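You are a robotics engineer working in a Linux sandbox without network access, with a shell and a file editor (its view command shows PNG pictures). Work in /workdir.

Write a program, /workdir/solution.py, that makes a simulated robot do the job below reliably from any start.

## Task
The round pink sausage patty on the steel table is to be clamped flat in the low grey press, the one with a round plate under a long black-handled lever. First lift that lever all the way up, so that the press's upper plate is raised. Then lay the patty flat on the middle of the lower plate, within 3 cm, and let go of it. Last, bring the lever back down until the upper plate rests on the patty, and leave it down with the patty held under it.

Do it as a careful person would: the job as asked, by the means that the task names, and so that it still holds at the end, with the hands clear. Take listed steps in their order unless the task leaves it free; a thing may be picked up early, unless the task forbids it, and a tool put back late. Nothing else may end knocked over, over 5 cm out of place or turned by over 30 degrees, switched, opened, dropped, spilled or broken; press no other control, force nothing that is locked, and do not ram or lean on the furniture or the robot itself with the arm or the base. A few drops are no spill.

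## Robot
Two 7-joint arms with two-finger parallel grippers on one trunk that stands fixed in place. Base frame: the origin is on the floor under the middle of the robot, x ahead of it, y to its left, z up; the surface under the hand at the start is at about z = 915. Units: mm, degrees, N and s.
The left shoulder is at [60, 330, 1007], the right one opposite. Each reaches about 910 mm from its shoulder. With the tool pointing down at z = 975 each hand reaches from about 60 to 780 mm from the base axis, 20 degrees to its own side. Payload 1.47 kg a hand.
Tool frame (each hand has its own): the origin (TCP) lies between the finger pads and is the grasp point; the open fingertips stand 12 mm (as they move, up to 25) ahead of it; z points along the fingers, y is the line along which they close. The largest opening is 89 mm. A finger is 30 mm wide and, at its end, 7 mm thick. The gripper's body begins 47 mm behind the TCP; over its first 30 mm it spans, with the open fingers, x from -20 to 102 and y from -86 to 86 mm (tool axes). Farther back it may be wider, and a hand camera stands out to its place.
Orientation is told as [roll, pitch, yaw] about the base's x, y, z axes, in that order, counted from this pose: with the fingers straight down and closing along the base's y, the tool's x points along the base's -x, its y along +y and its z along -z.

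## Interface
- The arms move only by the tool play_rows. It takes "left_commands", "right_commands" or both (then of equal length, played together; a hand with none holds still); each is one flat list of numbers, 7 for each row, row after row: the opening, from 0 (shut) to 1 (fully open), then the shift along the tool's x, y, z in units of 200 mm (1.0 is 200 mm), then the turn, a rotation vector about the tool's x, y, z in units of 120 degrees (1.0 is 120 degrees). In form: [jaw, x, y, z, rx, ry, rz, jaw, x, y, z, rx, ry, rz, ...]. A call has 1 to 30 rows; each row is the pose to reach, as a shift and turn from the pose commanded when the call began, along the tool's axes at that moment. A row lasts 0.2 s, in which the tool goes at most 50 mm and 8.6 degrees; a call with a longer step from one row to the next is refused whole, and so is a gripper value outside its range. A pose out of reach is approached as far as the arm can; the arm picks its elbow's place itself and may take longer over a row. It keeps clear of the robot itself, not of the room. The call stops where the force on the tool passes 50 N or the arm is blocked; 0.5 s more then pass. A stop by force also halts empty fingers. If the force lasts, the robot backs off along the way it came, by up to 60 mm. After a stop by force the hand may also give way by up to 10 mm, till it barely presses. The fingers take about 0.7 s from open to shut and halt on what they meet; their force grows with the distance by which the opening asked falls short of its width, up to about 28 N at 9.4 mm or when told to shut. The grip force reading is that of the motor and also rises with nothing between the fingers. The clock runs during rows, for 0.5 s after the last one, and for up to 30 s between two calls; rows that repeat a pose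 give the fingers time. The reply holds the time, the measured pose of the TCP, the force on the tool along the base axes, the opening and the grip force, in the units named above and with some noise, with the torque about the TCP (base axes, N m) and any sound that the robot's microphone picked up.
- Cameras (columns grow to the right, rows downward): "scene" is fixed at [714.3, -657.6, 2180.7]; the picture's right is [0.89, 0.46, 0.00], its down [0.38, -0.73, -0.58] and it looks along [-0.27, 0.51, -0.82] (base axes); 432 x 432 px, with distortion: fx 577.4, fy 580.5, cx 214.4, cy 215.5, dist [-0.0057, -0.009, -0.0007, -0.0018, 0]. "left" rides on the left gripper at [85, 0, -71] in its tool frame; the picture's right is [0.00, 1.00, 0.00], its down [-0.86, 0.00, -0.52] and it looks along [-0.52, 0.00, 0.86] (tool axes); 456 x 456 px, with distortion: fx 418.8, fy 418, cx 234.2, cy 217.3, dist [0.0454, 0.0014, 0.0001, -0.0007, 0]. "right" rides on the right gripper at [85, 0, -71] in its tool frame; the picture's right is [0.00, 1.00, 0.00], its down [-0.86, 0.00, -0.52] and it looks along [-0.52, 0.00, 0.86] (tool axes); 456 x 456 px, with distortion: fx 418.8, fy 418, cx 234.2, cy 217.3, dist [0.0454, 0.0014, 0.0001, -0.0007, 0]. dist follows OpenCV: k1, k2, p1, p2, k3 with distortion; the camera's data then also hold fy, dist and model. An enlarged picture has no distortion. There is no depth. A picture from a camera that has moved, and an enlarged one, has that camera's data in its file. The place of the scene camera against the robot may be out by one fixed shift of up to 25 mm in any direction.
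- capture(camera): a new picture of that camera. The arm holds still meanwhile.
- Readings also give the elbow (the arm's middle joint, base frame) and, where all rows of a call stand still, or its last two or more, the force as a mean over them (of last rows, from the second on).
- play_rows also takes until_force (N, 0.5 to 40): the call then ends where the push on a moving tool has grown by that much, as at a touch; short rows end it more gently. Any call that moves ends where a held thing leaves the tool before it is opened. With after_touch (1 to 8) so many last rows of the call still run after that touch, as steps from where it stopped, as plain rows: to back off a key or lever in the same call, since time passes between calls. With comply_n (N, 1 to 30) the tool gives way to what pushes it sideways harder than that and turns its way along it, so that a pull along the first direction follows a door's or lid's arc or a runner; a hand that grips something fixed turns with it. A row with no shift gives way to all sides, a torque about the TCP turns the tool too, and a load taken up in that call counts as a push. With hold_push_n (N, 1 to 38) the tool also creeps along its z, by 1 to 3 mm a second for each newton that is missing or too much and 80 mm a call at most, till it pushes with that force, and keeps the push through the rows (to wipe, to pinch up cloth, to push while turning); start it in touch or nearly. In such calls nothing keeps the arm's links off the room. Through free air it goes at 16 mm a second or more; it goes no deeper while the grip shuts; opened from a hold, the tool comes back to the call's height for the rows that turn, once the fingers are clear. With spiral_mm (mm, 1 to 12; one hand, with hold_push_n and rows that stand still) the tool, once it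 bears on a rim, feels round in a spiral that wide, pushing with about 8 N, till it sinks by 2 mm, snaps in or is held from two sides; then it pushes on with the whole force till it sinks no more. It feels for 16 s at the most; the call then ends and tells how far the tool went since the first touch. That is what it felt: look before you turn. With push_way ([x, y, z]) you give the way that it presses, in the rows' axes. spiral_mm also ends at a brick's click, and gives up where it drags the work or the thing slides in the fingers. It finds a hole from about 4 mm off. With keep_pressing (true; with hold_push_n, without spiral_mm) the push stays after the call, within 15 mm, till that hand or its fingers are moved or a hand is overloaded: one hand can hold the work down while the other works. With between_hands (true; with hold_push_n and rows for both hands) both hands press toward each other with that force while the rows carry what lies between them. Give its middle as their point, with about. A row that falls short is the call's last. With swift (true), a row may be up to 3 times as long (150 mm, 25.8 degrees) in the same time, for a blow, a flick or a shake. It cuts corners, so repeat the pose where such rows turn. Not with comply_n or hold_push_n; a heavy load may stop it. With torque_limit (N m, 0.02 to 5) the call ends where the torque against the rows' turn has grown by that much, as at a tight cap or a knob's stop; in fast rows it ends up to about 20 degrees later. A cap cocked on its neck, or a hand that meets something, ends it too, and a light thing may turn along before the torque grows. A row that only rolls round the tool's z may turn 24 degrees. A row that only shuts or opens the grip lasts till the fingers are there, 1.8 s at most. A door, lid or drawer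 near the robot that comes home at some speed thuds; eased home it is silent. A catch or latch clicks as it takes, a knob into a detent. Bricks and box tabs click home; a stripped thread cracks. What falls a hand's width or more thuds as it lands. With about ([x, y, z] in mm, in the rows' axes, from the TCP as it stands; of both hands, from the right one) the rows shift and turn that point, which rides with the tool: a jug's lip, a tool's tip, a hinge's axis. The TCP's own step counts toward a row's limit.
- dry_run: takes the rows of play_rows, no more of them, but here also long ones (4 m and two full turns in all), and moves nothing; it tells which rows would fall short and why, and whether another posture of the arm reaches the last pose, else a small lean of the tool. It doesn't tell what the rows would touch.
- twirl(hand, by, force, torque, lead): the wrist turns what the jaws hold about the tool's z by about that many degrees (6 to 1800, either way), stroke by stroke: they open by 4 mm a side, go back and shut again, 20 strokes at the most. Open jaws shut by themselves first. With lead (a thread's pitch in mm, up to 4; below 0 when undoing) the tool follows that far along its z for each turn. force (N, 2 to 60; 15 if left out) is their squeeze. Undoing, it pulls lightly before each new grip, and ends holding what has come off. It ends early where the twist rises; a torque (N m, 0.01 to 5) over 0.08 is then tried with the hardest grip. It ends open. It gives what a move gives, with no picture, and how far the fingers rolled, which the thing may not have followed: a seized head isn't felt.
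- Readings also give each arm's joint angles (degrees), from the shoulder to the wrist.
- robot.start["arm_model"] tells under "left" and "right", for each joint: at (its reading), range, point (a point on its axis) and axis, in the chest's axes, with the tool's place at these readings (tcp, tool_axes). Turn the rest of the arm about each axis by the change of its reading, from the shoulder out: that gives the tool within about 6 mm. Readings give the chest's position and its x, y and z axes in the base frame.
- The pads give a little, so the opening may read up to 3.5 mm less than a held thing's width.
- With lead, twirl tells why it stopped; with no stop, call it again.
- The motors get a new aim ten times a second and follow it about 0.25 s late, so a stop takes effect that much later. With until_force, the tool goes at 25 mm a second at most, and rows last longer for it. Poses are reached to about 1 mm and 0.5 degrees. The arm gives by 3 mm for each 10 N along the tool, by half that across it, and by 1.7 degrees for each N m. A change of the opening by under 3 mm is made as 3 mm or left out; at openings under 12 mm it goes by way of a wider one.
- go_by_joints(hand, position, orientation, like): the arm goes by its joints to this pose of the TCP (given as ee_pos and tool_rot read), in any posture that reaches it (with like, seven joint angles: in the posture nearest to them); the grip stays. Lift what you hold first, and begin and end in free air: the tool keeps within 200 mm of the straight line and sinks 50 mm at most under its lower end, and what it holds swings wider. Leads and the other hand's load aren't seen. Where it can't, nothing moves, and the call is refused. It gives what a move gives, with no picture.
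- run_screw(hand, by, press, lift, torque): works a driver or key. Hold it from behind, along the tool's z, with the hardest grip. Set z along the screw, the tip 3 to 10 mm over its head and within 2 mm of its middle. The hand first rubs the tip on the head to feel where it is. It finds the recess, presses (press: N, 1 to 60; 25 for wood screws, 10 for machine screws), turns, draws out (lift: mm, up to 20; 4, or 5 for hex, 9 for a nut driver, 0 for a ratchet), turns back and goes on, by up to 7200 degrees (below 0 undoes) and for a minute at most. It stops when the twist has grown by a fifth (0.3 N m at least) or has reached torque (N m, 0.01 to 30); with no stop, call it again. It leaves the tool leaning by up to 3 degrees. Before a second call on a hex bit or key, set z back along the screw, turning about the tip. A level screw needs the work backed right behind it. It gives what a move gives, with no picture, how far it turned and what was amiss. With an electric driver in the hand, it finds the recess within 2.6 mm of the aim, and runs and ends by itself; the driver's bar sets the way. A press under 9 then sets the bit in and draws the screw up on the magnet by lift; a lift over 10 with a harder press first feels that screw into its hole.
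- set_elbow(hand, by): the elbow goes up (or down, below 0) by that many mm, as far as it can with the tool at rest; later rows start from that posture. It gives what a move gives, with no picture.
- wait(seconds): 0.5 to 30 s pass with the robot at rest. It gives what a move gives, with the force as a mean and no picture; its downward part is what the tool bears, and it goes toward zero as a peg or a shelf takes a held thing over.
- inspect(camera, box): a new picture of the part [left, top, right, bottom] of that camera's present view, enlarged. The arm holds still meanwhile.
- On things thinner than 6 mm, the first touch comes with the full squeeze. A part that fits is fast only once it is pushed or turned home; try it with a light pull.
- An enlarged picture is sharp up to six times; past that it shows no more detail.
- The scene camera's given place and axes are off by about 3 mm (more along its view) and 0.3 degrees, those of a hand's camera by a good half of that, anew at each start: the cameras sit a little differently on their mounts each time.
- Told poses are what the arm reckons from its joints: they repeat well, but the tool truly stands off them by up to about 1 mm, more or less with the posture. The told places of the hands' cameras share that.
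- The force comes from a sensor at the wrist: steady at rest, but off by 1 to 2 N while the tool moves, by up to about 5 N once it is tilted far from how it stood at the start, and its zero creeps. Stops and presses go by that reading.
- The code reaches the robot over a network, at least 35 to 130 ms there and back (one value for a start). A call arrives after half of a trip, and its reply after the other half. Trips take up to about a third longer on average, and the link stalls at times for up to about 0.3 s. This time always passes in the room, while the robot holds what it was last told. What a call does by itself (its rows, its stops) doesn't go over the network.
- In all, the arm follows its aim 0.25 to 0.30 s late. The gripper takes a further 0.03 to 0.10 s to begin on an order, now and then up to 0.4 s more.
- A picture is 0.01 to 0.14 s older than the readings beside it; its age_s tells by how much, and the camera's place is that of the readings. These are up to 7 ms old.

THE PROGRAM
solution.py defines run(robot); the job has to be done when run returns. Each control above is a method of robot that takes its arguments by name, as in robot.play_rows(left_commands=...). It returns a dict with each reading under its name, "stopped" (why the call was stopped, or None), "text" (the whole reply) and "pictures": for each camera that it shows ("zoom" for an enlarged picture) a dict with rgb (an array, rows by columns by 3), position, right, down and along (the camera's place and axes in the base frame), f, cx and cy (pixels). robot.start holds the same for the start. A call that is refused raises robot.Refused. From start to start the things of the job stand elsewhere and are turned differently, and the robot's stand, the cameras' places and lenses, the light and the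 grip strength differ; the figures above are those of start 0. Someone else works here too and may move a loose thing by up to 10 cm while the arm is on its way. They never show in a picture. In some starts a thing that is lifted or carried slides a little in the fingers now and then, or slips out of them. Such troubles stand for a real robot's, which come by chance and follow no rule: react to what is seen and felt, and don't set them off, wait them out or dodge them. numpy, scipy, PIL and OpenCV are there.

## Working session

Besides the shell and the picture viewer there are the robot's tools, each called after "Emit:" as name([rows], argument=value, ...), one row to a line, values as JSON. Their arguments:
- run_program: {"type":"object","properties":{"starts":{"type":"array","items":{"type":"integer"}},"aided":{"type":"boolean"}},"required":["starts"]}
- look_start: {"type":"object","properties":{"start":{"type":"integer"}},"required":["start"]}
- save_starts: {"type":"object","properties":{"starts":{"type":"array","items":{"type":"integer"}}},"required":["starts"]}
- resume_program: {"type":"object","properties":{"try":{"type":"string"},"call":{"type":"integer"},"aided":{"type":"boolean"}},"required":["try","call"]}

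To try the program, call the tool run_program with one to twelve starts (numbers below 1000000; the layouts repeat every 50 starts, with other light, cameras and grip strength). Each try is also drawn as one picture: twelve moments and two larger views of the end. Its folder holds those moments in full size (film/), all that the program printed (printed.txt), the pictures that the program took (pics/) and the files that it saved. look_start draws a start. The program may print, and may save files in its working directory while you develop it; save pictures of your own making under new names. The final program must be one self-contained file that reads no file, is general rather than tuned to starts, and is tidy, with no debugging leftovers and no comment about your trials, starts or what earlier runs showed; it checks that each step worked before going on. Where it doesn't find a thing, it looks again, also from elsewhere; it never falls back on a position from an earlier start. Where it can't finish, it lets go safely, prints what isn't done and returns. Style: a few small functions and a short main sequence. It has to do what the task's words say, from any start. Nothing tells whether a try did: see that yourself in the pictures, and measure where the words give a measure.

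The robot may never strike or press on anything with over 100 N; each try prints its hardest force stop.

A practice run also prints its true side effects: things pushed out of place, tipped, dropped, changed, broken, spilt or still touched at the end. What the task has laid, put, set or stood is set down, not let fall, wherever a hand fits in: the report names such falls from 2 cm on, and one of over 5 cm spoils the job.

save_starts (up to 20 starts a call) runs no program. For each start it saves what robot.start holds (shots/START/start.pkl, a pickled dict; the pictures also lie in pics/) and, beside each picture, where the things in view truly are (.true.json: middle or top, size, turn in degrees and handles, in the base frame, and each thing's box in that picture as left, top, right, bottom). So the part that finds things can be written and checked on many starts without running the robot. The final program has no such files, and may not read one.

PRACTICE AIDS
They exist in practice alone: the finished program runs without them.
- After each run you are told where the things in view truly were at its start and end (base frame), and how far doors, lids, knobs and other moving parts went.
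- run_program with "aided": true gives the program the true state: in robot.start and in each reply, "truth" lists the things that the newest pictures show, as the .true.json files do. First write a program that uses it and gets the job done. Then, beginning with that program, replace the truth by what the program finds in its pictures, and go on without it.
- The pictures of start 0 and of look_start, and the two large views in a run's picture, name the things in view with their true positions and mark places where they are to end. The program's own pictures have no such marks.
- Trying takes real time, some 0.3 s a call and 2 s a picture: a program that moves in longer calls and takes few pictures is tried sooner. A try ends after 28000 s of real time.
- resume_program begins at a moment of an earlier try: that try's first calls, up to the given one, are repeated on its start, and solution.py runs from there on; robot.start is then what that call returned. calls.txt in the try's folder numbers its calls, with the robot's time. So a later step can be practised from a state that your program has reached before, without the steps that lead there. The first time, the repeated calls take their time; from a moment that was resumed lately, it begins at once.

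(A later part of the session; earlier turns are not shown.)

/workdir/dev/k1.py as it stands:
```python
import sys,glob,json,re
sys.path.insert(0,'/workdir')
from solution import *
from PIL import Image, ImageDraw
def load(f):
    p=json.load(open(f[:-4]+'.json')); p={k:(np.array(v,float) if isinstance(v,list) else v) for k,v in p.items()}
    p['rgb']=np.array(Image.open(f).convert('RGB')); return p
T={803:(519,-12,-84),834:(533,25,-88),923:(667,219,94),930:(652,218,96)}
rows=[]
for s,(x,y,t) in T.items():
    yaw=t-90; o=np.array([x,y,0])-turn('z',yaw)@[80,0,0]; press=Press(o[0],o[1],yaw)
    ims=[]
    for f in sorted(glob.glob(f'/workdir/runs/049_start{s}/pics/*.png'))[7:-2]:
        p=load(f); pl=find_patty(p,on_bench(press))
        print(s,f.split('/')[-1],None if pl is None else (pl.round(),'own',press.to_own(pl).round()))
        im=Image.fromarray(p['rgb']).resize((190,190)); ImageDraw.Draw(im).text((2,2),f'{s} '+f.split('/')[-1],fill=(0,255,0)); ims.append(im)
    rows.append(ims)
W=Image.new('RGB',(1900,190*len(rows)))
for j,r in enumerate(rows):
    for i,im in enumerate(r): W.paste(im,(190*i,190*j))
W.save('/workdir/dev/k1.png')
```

View /workdir/dev/k1.png

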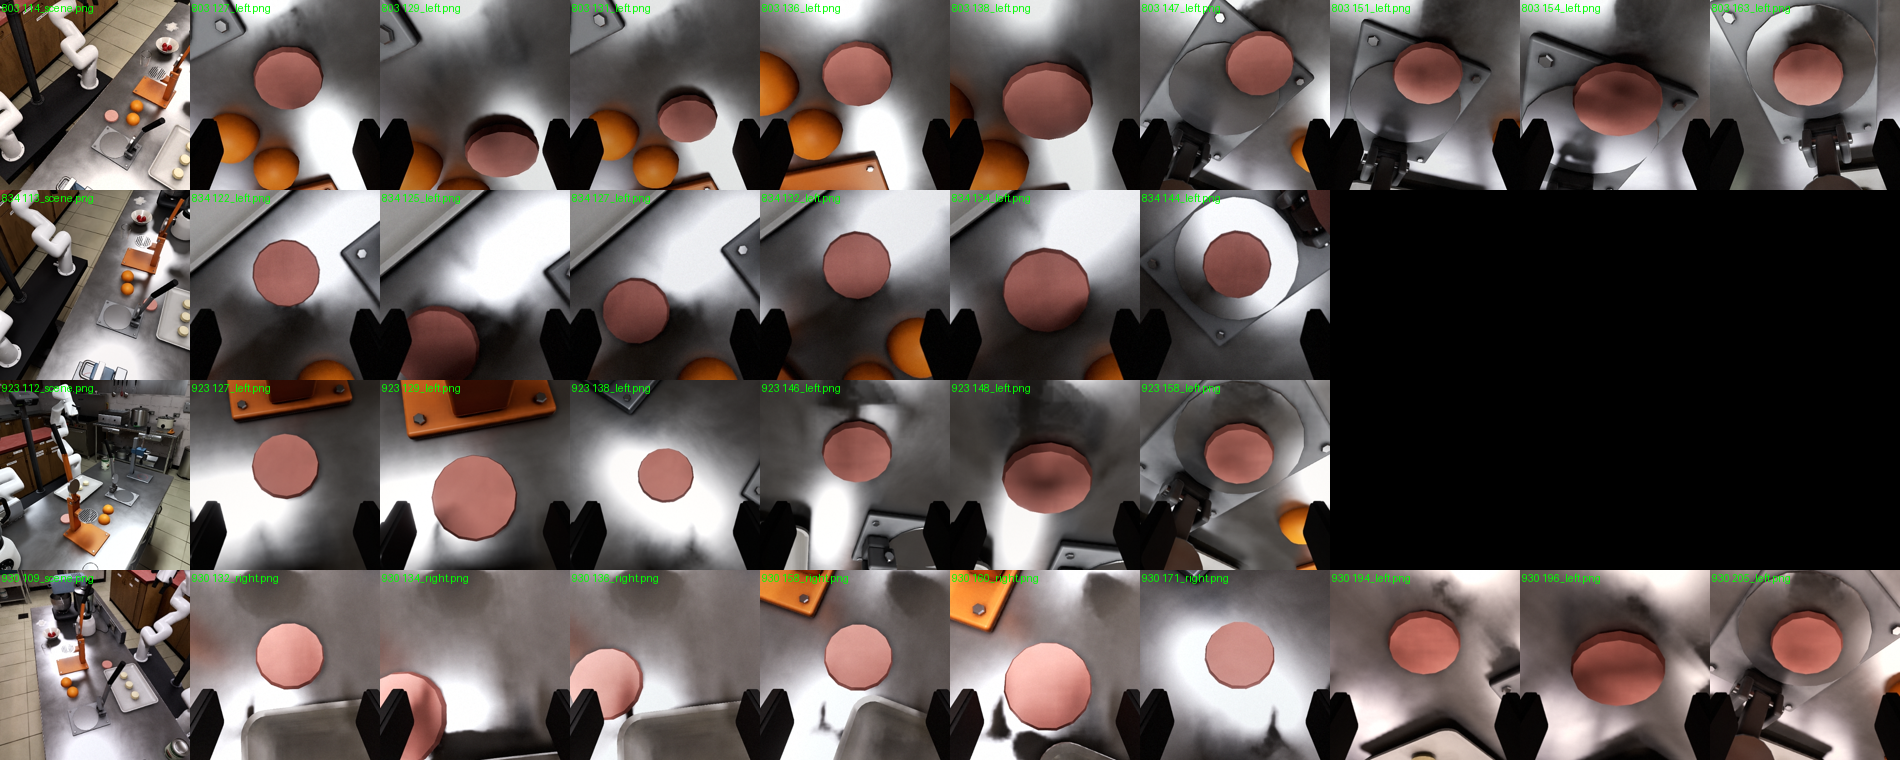

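Emit:
run_program(starts=[908,911,914,917,919,922,926,929,937,938,944,947])

```text
start 908: the program ran to its end; ended at 267 s after 171 calls; force stops 0; side effects: none; picture: runs/050_start908/film.png
truly, at the start (base frame, mm): tortilla press lever middle [484.0, -76.0, 978.0], turned to 95.0 degrees (shut 0.0, open 102.0); sausage patty middle [575.0, 173.0, 921.0], turned -44.0 degrees; tortilla press plate top [568.0, -75.0, 930.0], turned -89.0 degrees; citrus press lever middle [673.0, 346.0, 1294.0], turned to -0.0 degrees (shut 0.0, open 110.0); can opener head middle [608.0, -415.0, 1147.0], slid to 0.0 (shut 0.0, open 85.0); can opener crank middle [604.0, -469.0, 1274.0], turned to 0.0 degrees (shut 0.0, open 360.0); orange half middle [402.0, 195.0, 933.0], turned -89.0 degrees; juice glass middle [420.0, 513.0, 958.0], turned -89.0 degrees; orange half middle [427.0, 110.0, 933.0], turned -89.0 degrees
truly, at the end (base frame, mm): tortilla press lever middle [484.0, -77.0, 965.0], turned to 99.5 degrees (shut 0.0, open 102.0); sausage patty middle [567.0, -75.0, 936.0], turned -125.0 degrees; tortilla press plate top [568.0, -75.0, 930.0], turned -89.0 degrees
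truly, parts that move: tortilla press lever turns from 0 (shut) to 102 (open) degrees: 95 at the start, -0 to 100.2 on the way, 99.5 at the end; citrus press lever turns from 0 (shut) to 110 (open) degrees: -0 at the start, -0 to -0 on the way, -0 at the end; can opener head slides from 0 (shut) to 85 (open) mm: 0 at the start, 0 to 0 on the way, 0 at the end; can opener crank turns from 0 (shut) to 360 (open) degrees: 0 at the start, 0 to 0 on the way, 0 at the end; rolling pin drawer slides from 0 (shut) to 338 (open) mm: 0 at the start, 0 to 0 on the way, 0 at the end

start 911: the program ran to its end; ended at 263 s after 166 calls; force stops 0; side effects: none; picture: runs/050_start911/film.png
truly, at the start (base frame, mm): tortilla press lever middle [441.0, -13.0, 978.0], turned to 95.0 degrees (shut 0.0, open 102.0); sausage patty middle [591.0, 245.0, 921.0], turned 48.0 degrees; tortilla press plate top [525.0, -12.0, 930.0], turned -89.0 degrees; can opener crank middle [563.0, -405.0, 1274.0], turned to 0.0 degrees (shut 0.0, open 360.0); can opener head middle [566.0, -351.0, 1147.0], slid to 0.0 (shut 0.0, open 85.0); citrus press lever middle [627.0, 410.0, 1294.0], turned to -0.0 degrees (shut 0.0, open 110.0); orange half middle [341.0, 172.0, 933.0], turned -89.0 degrees
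truly, at the end (base frame, mm): tortilla press lever middle [440.0, -13.0, 966.0], turned to 99.3 degrees (shut 0.0, open 102.0); sausage patty middle [523.0, -14.0, 937.0], turned -17.0 degrees; tortilla press plate top [525.0, -12.0, 930.0], turned -89.0 degrees
truly, parts that move: tortilla press lever turns from 0 (shut) to 102 (open) degrees: 95 at the start, -0 to 100.2 on the way, 99.3 at the end; can opener crank turns from 0 (shut) to 360 (open) degrees: 0 at the start, 0 to 0 on the way, 0 at the end; can opener head slides from 0 (shut) to 85 (open) mm: 0 at the start, 0 to 0 on the way, 0 at the end; citrus press lever turns from 0 (shut) to 110 (open) degrees: -0 at the start, -0 to -0 on the way, -0 at the end; rolling pin drawer slides from 0 (shut) to 338 (open) mm: 0 at the start, 0 to 0 on the way, 0 at the end

start 914: the program ran to its end; ended at 277 s after 180 calls; force stops 0; side effects: none; picture: runs/050_start914/film.png
truly, at the start (base frame, mm): tortilla press lever middle [466.0, -94.0, 978.0], turned to 95.0 degrees (shut 0.0, open 102.0); sausage patty middle [567.0, 190.0, 921.0], turned -98.0 degrees; orange half middle [433.0, 220.0, 933.0], turned -93.0 degrees; juice glass middle [439.0, 498.0, 958.0], turned -93.0 degrees; citrus press lever middle [680.0, 316.0, 1294.0], turned to -0.0 degrees (shut 0.0, open 110.0); orange half middle [453.0, 133.0, 933.0], turned -93.0 degrees
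truly, at the end (base frame, mm): tortilla press lever middle [465.0, -94.0, 966.0], turned to 99.2 degrees (shut 0.0, open 102.0); sausage patty middle [551.0, -100.0, 936.0], turned -147.0 degrees; tortilla press plate top [549.0, -98.0, 930.0], turned -93.0 degrees
truly, parts that move: tortilla press lever turns from 0 (shut) to 102 (open) degrees: 95 at the start, -0 to 100.2 on the way, 99.2 at the end; citrus press lever turns from 0 (shut) to 110 (open) degrees: -0 at the start, -0 to -0 on the way, -0 at the end; rolling pin drawer slides from 0 (shut) to 338 (open) mm: 0 at the start, 0 to 0 on the way, 0 at the end; scoop drawer slides from 0 (shut) to 338 (open) mm: 0 at the start, 0 to 0 on the way, 0 at the end

start 917: the program ran to its end; ended at 273 s after 174 calls; force stops 0; side effects: none; picture: runs/050_start917/film.png
truly, at the start (base frame, mm): tortilla press lever middle [495.0, -101.0, 978.0], turned to 95.0 degrees (shut 0.0, open 102.0); sausage patty middle [583.0, 83.0, 921.0], turned -99.0 degrees; tortilla press plate top [579.0, -95.0, 930.0], turned -86.0 degrees; juice glass middle [396.0, 483.0, 958.0], turned -86.0 degrees; citrus press lever middle [658.0, 332.0, 1294.0], turned to -0.0 degrees (shut 0.0, open 110.0); orange half middle [352.0, 162.0, 933.0], turned -86.0 degrees; orange half middle [383.0, 78.0, 933.0], turned -86.0 degrees
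truly, at the end (base frame, mm): tortilla press lever middle [494.0, -101.0, 966.0], turned to 99.2 degrees (shut 0.0, open 102.0); sausage patty middle [581.0, -96.0, 936.0], turned -98.0 degrees; tortilla press plate top [579.0, -95.0, 930.0], turned -86.0 degrees
truly, parts that move: tortilla press lever turns from 0 (shut) to 102 (open) degrees: 95 at the start, -0 to 100 on the way, 99.2 at the end; citrus press lever turns from 0 (shut) to 110 (open) degrees: -0 at the start, -0 to -0 on the way, -0 at the end; rolling pin drawer slides from 0 (shut) to 338 (open) mm: 0 at the start, 0 to 0 on the way, 0 at the end; scoop drawer slides from 0 (shut) to 338 (open) mm: 0 at the start, 0 to 0 on the way, 0 at the end

start 919: the program ran to its end; ended at 324 s after 211 calls; force stops 0; side effects: none; picture: runs/050_start919/film.png
truly, at the start (base frame, mm): tortilla press lever middle [471.0, -94.0, 978.0], turned to 95.0 degrees (shut 0.0, open 102.0); sausage patty middle [643.0, 153.0, 921.0], turned 26.0 degrees; tortilla press plate top [554.0, -100.0, 930.0], turned -94.0 degrees; citrus press lever middle [694.0, 311.0, 1294.0], turned to -0.0 degrees (shut 0.0, open 110.0); can opener head middle [565.0, -441.0, 1147.0], slid to 0.0 (shut 0.0, open 85.0); can opener crank middle [557.0, -495.0, 1274.0], turned to 0.0 degrees (shut 0.0, open 360.0); juice glass middle [456.0, 499.0, 958.0], turned -94.0 degrees; orange half middle [409.0, 184.0, 933.0], turned -94.0 degrees; orange half middle [427.0, 97.0, 933.0], turned -94.0 degrees; strawberry middle [528.0, 663.0, 947.0], turned -94.0 degrees
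truly, at the end (base frame, mm): tortilla press lever middle [470.0, -94.0, 965.0], turned to 99.4 degrees (shut 0.0, open 102.0); sausage patty middle [552.0, -97.0, 936.0], turned 59.0 degrees; tortilla press plate top [554.0, -100.0, 930.0], turned -94.0 degrees
truly, parts that move: tortilla press lever turns from 0 (shut) to 102 (open) degrees: 95 at the start, -0 to 100.1 on the way, 99.4 at the end; citrus press lever turns from 0 (shut) to 110 (open) degrees: -0 at the start, -0 to -0 on the way, -0 at the end; can opener head slides from 0 (shut) to 85 (open) mm: 0 at the start, 0 to 0 on the way, 0 at the end; can opener crank turns from 0 (shut) to 360 (open) degrees: 0 at the start, 0 to 0 on the way, 0 at the end; rolling pin drawer slides from 0 (shut) to 338 (open) mm: 0 at the start, 0 to 0 on the way, 0 at the end

start 922: the program ran to its end; ended at 365 s after 203 calls; force stops 0; side effects: none; picture: runs/050_start922/film.png
truly, at the start (base frame, mm): tortilla press lever middle [461.0, -109.0, 978.0], turned to 95.0 degrees (shut 0.0, open 102.0); sausage patty middle [347.0, -83.0, 921.0], turned -177.0 degrees; tortilla press plate top [545.0, -110.0, 930.0], turned -91.0 degrees; juice glass middle [414.0, 482.0, 958.0], turned -91.0 degrees; citrus press lever middle [662.0, 308.0, 1294.0], turned to -0.0 degrees (shut 0.0, open 110.0); orange half middle [349.0, 166.0, 933.0], turned -91.0 degrees; orange half middle [372.0, 79.0, 933.0], turned -91.0 degrees
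truly, at the end (base frame, mm): tortilla press lever middle [460.0, -109.0, 965.0], turned to 99.4 degrees (shut 0.0, open 102.0); sausage patty middle [545.0, -110.0, 936.0], turned 152.0 degrees; tortilla press plate top [545.0, -110.0, 930.0], turned -91.0 degrees
truly, parts that move: tortilla press lever turns from 0 (shut) to 102 (open) degrees: 95 at the start, -0 to 100.2 on the way, 99.4 at the end; citrus press lever turns from 0 (shut) to 110 (open) degrees: -0 at the start, -0 to -0 on the way, -0 at the end; can opener crank turns from 0 (shut) to 360 (open) degrees: 0 at the start, 0 to 0 on the way, 0 at the end; can opener head slides from 0 (shut) to 85 (open) mm: 0 at the start, 0 to 0 on the way, 0 at the end; rolling pin drawer slides from 0 (shut) to 338 (open) mm: 0 at the start, 0 to 0 on the way, 0 at the end; scoop drawer slides from 0 (shut) to 338 (open) mm: 0 at the start, 0 to 0 on the way, 0 at the end

start 926: the program ran to its end; ended at 286 s after 184 calls; force stops 0; side effects: none; picture: runs/050_start926/film.png
truly, at the start (base frame, mm): tortilla press lever middle [426.0, -58.0, 978.0], turned to 95.0 degrees (shut 0.0, open 102.0); sausage patty middle [566.0, 170.0, 921.0], turned 21.0 degrees; tortilla press plate top [510.0, -55.0, 930.0], turned -88.0 degrees; citrus press lever middle [605.0, 369.0, 1294.0], turned to -0.0 degrees (shut 0.0, open 110.0); orange half middle [441.0, 215.0, 933.0], turned -88.0 degrees; juice glass middle [349.0, 529.0, 958.0], turned -88.0 degrees; orange half middle [468.0, 130.0, 933.0], turned -88.0 degrees; can opener head middle [557.0, -394.0, 1147.0], slid to 0.0 (shut 0.0, open 85.0)
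truly, at the end (base frame, mm): tortilla press lever middle [426.0, -58.0, 966.0], turned to 99.2 degrees (shut 0.0, open 102.0); sausage patty middle [510.0, -54.0, 936.0], turned 33.0 degrees; tortilla press plate top [510.0, -55.0, 930.0], turned -88.0 degrees
truly, parts that move: tortilla press lever turns from 0 (shut) to 102 (open) degrees: 95 at the start, -0 to 100.2 on the way, 99.2 at the end; citrus press lever turns from 0 (shut) to 110 (open) degrees: -0 at the start, -0 to -0 on the way, -0 at the end; can opener head slides from 0 (shut) to 85 (open) mm: 0 at the start, 0 to 0 on the way, 0 at the end; rolling pin drawer slides from 0 (shut) to 338 (open) mm: 0 at the start, 0 to 0 on the way, 0 at the end; scoop drawer slides from 0 (shut) to 338 (open) mm: 0 at the start, 0 to 0 on the way, 0 at the end

start 929: the program ran to its end; ended at 251 s after 161 calls; force stops 0; side effects: none; picture: runs/050_start929/film.png
truly, at the start (base frame, mm): tortilla press lever middle [442.0, -88.0, 978.0], turned to 95.0 degrees (shut 0.0, open 102.0); sausage patty middle [614.0, 75.0, 921.0], turned 179.0 degrees; tortilla press plate top [526.0, -87.0, 930.0], turned -90.0 degrees; can opener head middle [563.0, -427.0, 1147.0], slid to 0.0 (shut 0.0, open 85.0); can opener crank middle [560.0, -481.0, 1274.0], turned to 0.0 degrees (shut 0.0, open 360.0); citrus press lever middle [633.0, 334.0, 1294.0], turned to -0.0 degrees (shut 0.0, open 110.0); juice glass middle [381.0, 501.0, 958.0], turned -90.0 degrees; orange half middle [446.0, 185.0, 933.0], turned -90.0 degrees; orange half middle [471.0, 99.0, 933.0], turned -90.0 degrees
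truly, at the end (base frame, mm): tortilla press lever middle [442.0, -88.0, 964.0], turned to 99.8 degrees (shut 0.0, open 102.0); sausage patty middle [525.0, -87.0, 936.0], turned -81.0 degrees; tortilla press plate top [526.0, -87.0, 930.0], turned -90.0 degrees
truly, parts that move: tortilla press lever turns from 0 (shut) to 102 (open) degrees: 95 at the start, -0 to 100.3 on the way, 99.8 at the end; can opener head slides from 0 (shut) to 85 (open) mm: 0 at the start, 0 to 0 on the way, 0 at the end; can opener crank turns from 0 (shut) to 360 (open) degrees: 0 at the start, 0 to 0 on the way, 0 at the end; citrus press lever turns from 0 (shut) to 110 (open) degrees: -0 at the start, -0 to -0 on the way, -0 at the end; scoop drawer slides from 0 (shut) to 338 (open) mm: 0 at the start, 0 to 0 on the way, 0 at the end

start 937: the program ran to its end; ended at 265 s after 169 calls; force stops 0; side effects: none; picture: runs/050_start937/film.png
truly, at the start (base frame, mm): tortilla press lever middle [408.0, -56.0, 978.0], turned to 95.0 degrees (shut 0.0, open 102.0); sausage patty middle [358.0, 114.0, 921.0], turned -21.0 degrees; tortilla press plate top [491.0, -49.0, 930.0], turned -85.0 degrees; can opener head middle [555.0, -385.0, 1147.0], slid to 0.0 (shut 0.0, open 85.0); citrus press lever middle [564.0, 379.0, 1294.0], turned to -0.0 degrees (shut 0.0, open 110.0); orange half middle [335.0, 287.0, 933.0], turned -76.0 degrees; orange half middle [360.0, 217.0, 933.0], turned -85.0 degrees; juice glass middle [301.0, 527.0, 958.0], turned -85.0 degrees
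truly, at the end (base frame, mm): tortilla press lever middle [407.0, -56.0, 966.0], turned to 99.3 degrees (shut 0.0, open 102.0); sausage patty middle [491.0, -48.0, 936.0], turned -4.0 degrees; tortilla press plate top [491.0, -49.0, 930.0], turned -85.0 degrees
truly, parts that move: tortilla press lever turns from 0 (shut) to 102 (open) degrees: 95 at the start, -0 to 100.1 on the way, 99.3 at the end; can opener head slides from 0 (shut) to 85 (open) mm: 0 at the start, 0 to 0 on the way, 0 at the end; citrus press lever turns from 0 (shut) to 110 (open) degrees: -0 at the start, -0 to -0 on the way, -0 at the end; rolling pin drawer slides from 0 (shut) to 338 (open) mm: 0 at the start, 0 to 0 on the way, 0 at the end

start 938: the program ran to its end; ended at 365 s after 209 calls; force stops 0; side effects: none; picture: runs/050_start938/film.png
truly, at the start (base frame, mm): tortilla press lever middle [438.0, -144.0, 978.0], turned to 95.0 degrees (shut 0.0, open 102.0); sausage patty middle [677.0, 94.0, 921.0], turned 46.0 degrees; tortilla press plate top [522.0, -153.0, 930.0], turned -96.0 degrees; juice glass middle [444.0, 449.0, 958.0], turned -96.0 degrees; citrus press lever middle [675.0, 253.0, 1294.0], turned to -0.0 degrees (shut 0.0, open 110.0); orange half middle [455.0, 129.0, 933.0], turned -96.0 degrees; orange half middle [469.0, 41.0, 933.0], turned -96.0 degrees
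truly, at the end (base frame, mm): tortilla press lever middle [437.0, -144.0, 965.0], turned to 99.4 degrees (shut 0.0, open 102.0); sausage patty middle [522.0, -150.0, 936.0], turned 35.0 degrees; tortilla press plate top [522.0, -153.0, 930.0], turned -96.0 degrees
truly, parts that move: tortilla press lever turns from 0 (shut) to 102 (open) degrees: 95 at the start, -0 to 100.1 on the way, 99.4 at the end; citrus press lever turns from 0 (shut) to 110 (open) degrees: -0 at the start, -0 to -0 on the way, -0 at the end; can opener head slides from 0 (shut) to 85 (open) mm: 0 at the start, 0 to 0 on the way, 0 at the end; rolling pin drawer slides from 0 (shut) to 338 (open) mm: 0 at the start, 0 to 0 on the way, 0 at the end; scoop drawer slides from 0 (shut) to 338 (open) mm: 0 at the start, 0 to 0 on the way, 0 at the end

start 944: the program ran to its end; ended at 255 s after 168 calls; force stops 0; side effects: none; picture: runs/050_start944/film.png
truly, at the start (base frame, mm): tortilla press lever middle [435.0, -61.0, 978.0], turned to 95.0 degrees (shut 0.0, open 102.0); sausage patty middle [542.0, 238.0, 921.0], turned -55.0 degrees; tortilla press plate top [519.0, -61.0, 930.0], turned -90.0 degrees; citrus press lever middle [628.0, 359.0, 1294.0], turned to -0.0 degrees (shut 0.0, open 110.0); can opener head middle [554.0, -401.0, 1147.0], slid to 0.0 (shut 0.0, open 85.0); can opener crank middle [550.0, -455.0, 1274.0], turned to 0.0 degrees (shut 0.0, open 360.0); orange half middle [386.0, 263.0, 933.0], turned -90.0 degrees; orange half middle [410.0, 177.0, 933.0], turned -90.0 degrees; juice glass middle [377.0, 528.0, 958.0], turned -90.0 degrees
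truly, at the end (base frame, mm): tortilla press lever middle [434.0, -61.0, 966.0], turned to 99.3 degrees (shut 0.0, open 102.0); sausage patty middle [515.0, -60.0, 937.0], turned -122.0 degrees; tortilla press plate top [519.0, -61.0, 930.0], turned -90.0 degrees
truly, parts that move: tortilla press lever turns from 0 (shut) to 102 (open) degrees: 95 at the start, -0 to 100.2 on the way, 99.3 at the end; citrus press lever turns from 0 (shut) to 110 (open) degrees: -0 at the start, -0 to -0 on the way, -0 at the end; can opener head slides from 0 (shut) to 85 (open) mm: 0 at the start, 0 to 0 on the way, 0 at the end; can opener crank turns from 0 (shut) to 360 (open) degrees: 0 at the start, 0 to 0 on the way, 0 at the end; rolling pin drawer slides from 0 (shut) to 338 (open) mm: 0 at the start, 0 to 0 on the way, 0 at the end

start 947: the program ran to its end; ended at 258 s after 174 calls; force stops 0; side effects: none; picture: runs/050_start947/film.png
truly, at the start (base frame, mm): tortilla press lever middle [454.0, -55.0, 978.0], turned to 95.0 degrees (shut 0.0, open 102.0); sausage patty middle [643.0, 198.0, 921.0], turned -72.0 degrees; tortilla press plate top [538.0, -50.0, 930.0], turned -87.0 degrees; can opener head middle [591.0, -388.0, 1147.0], slid to 0.0 (shut 0.0, open 85.0); can opener crank middle [589.0, -442.0, 1274.0], turned to 0.0 degrees (shut 0.0, open 360.0); citrus press lever middle [626.0, 375.0, 1294.0], turned to -0.0 degrees (shut 0.0, open 110.0); juice glass middle [367.0, 532.0, 958.0], turned -87.0 degrees; orange half middle [466.0, 219.0, 933.0], turned -87.0 degrees; orange half middle [495.0, 135.0, 933.0], turned -87.0 degrees
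truly, at the end (base frame, mm): tortilla press lever middle [454.0, -55.0, 966.0], turned to 99.2 degrees (shut 0.0, open 102.0); sausage patty middle [537.0, -49.0, 937.0], turned -98.0 degrees; tortilla press plate top [538.0, -50.0, 930.0], turned -87.0 degrees
truly, parts that move: tortilla press lever turns from 0 (shut) to 102 (open) degrees: 95 at the start, -0 to 100.1 on the way, 99.2 at the end; can opener head slides from 0 (shut) to 85 (open) mm: 0 at the start, 0 to 0 on the way, 0 at the end; can opener crank turns from 0 (shut) to 360 (open) degrees: 0 at the start, 0 to 0 on the way, 0 at the end; citrus press lever turns from 0 (shut) to 110 (open) degrees: -0 at the start, -0 to -0 on the way, -0 at the end; scoop drawer slides from 0 (shut) to 338 (open) mm: 0 at the start, 0 to 0 on the way, 0 at the end
```

```bash
cd /workdir && for d in runs/050_*; do echo "$d: $(ls $d/pics/*.png | sed 's/.*\///; s/.png//' | tr '\n' ' ') | printed: $(cat $d/printed.txt | head -3)"; done
sed -i 's/^T=.*/T={914:(549,-98,-93),919:(554,-100,-94),922:(545,-110,-91),926:(510,-55,-88),938:(522,-153,-96)}/; s/049_start/050_start/' dev/k1.py && sed -i "s/W=Image.new('RGB',(1900/W=Image.new('RGB',(190*max(map(len,rows))/" dev/k1.py && python dev/k1.py
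```

```text
runs/050_start908: 000_left 000_right 000_scene 001_scene 030_right 040_scene 103_scene 104_scene 117_left 119_left 129_left 203_scene 204_scene  | printed: 
runs/050_start911: 000_left 000_right 000_scene 001_scene 029_left 041_scene 106_scene 107_scene 120_left 122_left 132_left 197_scene 198_scene  | printed: 
runs/050_start914: 000_left 000_right 000_scene 001_scene 032_right 045_scene 108_scene 109_scene 124_left 126_left 136_left 213_scene 214_scene  | printed: 
runs/050_start917: 000_left 000_right 000_scene 001_scene 030_right 044_scene 109_scene 110_scene 126_left 129_left 138_left 207_scene 208_scene  | printed: 
runs/050_start919: 000_left 000_right 000_scene 001_scene 030_right 043_scene 107_scene 108_scene 121_left 123_left 125_left 130_left 132_left 141_left 167_right 169_right 180_right 247_scene 248_scene  | printed: 
runs/050_start922: 000_left 000_right 000_scene 001_scene 028_right 046_scene 108_scene 109_scene 120_right 123_right 130_right 135_right 137_right 145_right 150_right 152_right 162_right 237_scene 238_scene  | printed: 
runs/050_start926: 000_left 000_right 000_scene 001_scene 028_right 043_scene 111_scene 112_scene 128_left 130_left 139_left 143_left 146_left 155_left 218_scene 219_scene  | printed: 
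runs/050_start929: 000_left 000_right 000_scene 001_scene 030_right 047_scene 112_scene 113_scene 122_left 125_left 134_left 191_scene 192_scene  | printed: 
runs/050_start937: 000_left 000_right 000_scene 001_scene 029_right 046_scene 107_scene 108_scene 120_right 122_right 132_right 201_scene 202_scene  | printed: 
runs/050_start938: 000_left 000_right 000_scene 001_scene 027_right 043_scene 105_scene 106_scene 116_right 118_right 127_right 141_right 144_right 152_right 157_right 159_right 166_right 171_right 173_right 182_right 245_scene 246_scene  | printed: 
runs/050_start944: 000_left 000_right 000_scene 001_scene 029_right 041_scene 107_scene 108_scene 122_left 124_left 134_left 200_scene 201_scene  | printed: 
runs/050_start947: 000_left 000_right 000_scene 001_scene 031_right 042_scene 110_scene 111_scene 128_left 131_left 140_left 207_scene 208_scene  | printed: 
914 109_scene.png (array([570., 204., 915.]), 'own', array([  75., -303.,  915.]))
914 124_left.png (array([565., 190., 915.]), 'own', array([  79., -288.,  915.]))
914 126_left.png (array([564., 189., 915.]), 'own', array([  80., -287.,  915.]))
914 136_left.png (array([550., -99., 930.]), 'own', array([ 79.,   1., 930.]))
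919 108_scene.png (array([633., 151., 915.]), 'own', array([  19., -256.,  915.]))
919 121_left.png (array([643., 153., 915.]), 'own', array([   9., -258.,  915.]))
919 123_left.png (array([568., 149., 915.]), 'own', array([  84., -249.,  915.]))
919 125_left.png (array([568., 150., 915.]), 'own', array([  83., -250.,  915.]))
919 130_left.png (array([567., 148., 915.]), 'own', array([  84., -248.,  915.]))
919 132_left.png (array([568., 149., 915.]), 'own', array([  83., -249.,  915.]))
919 141_left.png (array([559.,  -8., 927.]), 'own', array([ 82., -92., 927.]))
919 167_right.png (array([558., -10., 927.]), 'own', array([ 83., -90., 927.]))
919 169_right.png (array([559.,   1., 927.]), 'own', array([  82., -101.,  927.]))
919 180_right.png (array([551., -95., 930.]), 'own', array([ 83.,  -4., 930.]))
922 109_scene.png (array([360., -85., 915.]), 'own', array([266., -22., 915.]))
922 120_right.png (array([349., -85., 915.]), 'own', array([276., -22., 915.]))
922 123_right.png (array([350., -87., 915.]), 'own', array([276., -20., 915.]))
922 130_right.png (array([350., -84., 915.]), 'own', array([276., -22., 915.]))
922 135_right.png (array([350., -84., 915.]), 'own', array([275., -22., 915.]))
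922 137_right.png (array([351., -85., 915.]), 'own', array([275., -21., 915.]))
922 145_right.png (array([417., -85., 916.]), 'own', array([208., -23., 916.]))
922 150_right.png (array([417., -83., 916.]), 'own', array([208., -24., 916.]))
922 152_right.png (array([419., -84., 916.]), 'own', array([207., -23., 916.]))
922 162_right.png (array([ 548., -110.,  930.]), 'own', array([ 77.,  -0., 930.]))
926 112_scene.png (array([570., 158., 915.]), 'own', array([  13., -211.,  915.]))
926 128_left.png (array([565., 171., 915.]), 'own', array([  17., -224.,  915.]))
926 130_left.png (array([563., 171., 915.]), 'own', array([  19., -224.,  915.]))
926 139_left.png (array([472., -33., 930.]), 'own', array([117., -23., 930.]))
926 143_left.png (array([473., -34., 930.]), 'own', array([117., -23., 930.]))
926 146_left.png (array([472., -33., 930.]), 'own', array([117., -23., 930.]))
926 155_left.png (array([509., -53., 930.]), 'own', array([ 81.,  -2., 930.]))
938 106_scene.png (array([668., 102., 915.]), 'own', array([ -39., -269.,  915.]))
938 116_right.png (array([678.,  93., 915.]), 'own', array([ -49., -261.,  915.]))
938 118_right.png (array([677.,  93., 915.]), 'own', array([ -48., -261.,  915.]))
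938 127_right.png (array([606.,  40., 915.]), 'own', array([  17., -200.,  915.]))
938 141_right.png (array([605.,  43., 915.]), 'own', array([  18., -203.,  915.]))
938 144_right.png (array([605.,  42., 915.]), 'own', array([  18., -203.,  915.]))
938 152_right.png (array([553., -14., 915.]), 'own', array([  64., -142.,  915.]))
938 157_right.png (array([553., -15., 915.]), 'own', array([  63., -141.,  915.]))
938 159_right.png (array([553., -15., 915.]), 'own', array([  63., -140.,  915.]))
938 166_right.png (array([554., -13., 915.]), 'own', array([  63., -142.,  915.]))
938 171_right.png (array([555., -14., 915.]), 'own', array([  62., -141.,  915.]))
938 173_right.png (array([555., -15., 915.]), 'own', array([  62., -141.,  915.]))
938 182_right.png (array([ 524., -148.,  930.]), 'own', array([ 79.,  -5., 930.]))
```

View /workdir/dev/k1.png

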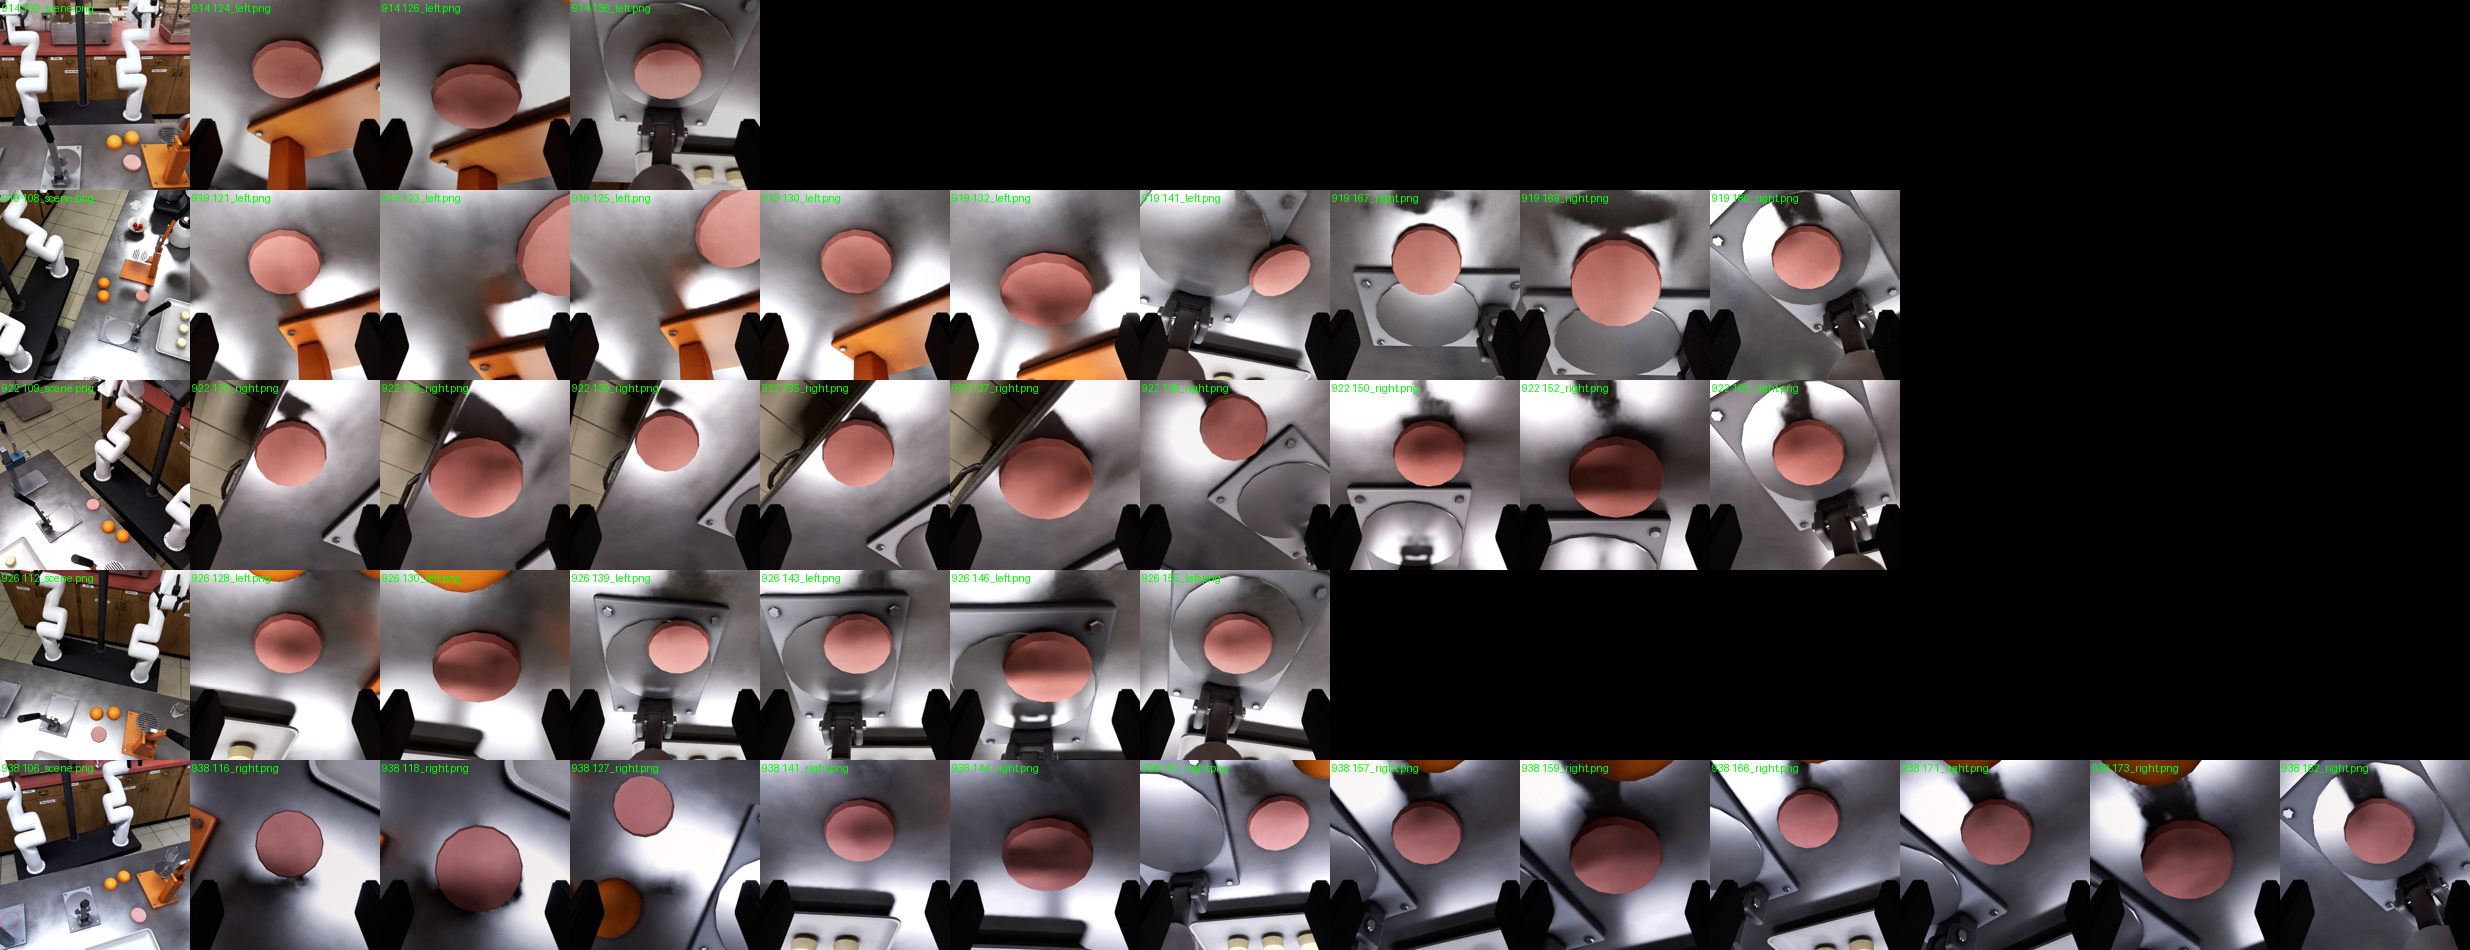

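```bash
cd /workdir && cat src/a_model.py src/b_vision.py src/c_plan.py src/d_move.py src/e_job.py | cmp - solution.py && echo "clean build"; grep -nE "open\(|truth|pickle|json|log\.txt|print\(" solution.py; python -m pyflakes solution.py 2>&1 | head
```

```text
clean build
1247:        print("The patty is not clamped in the press:", trouble)
python3.13: No module named pyflakes
```

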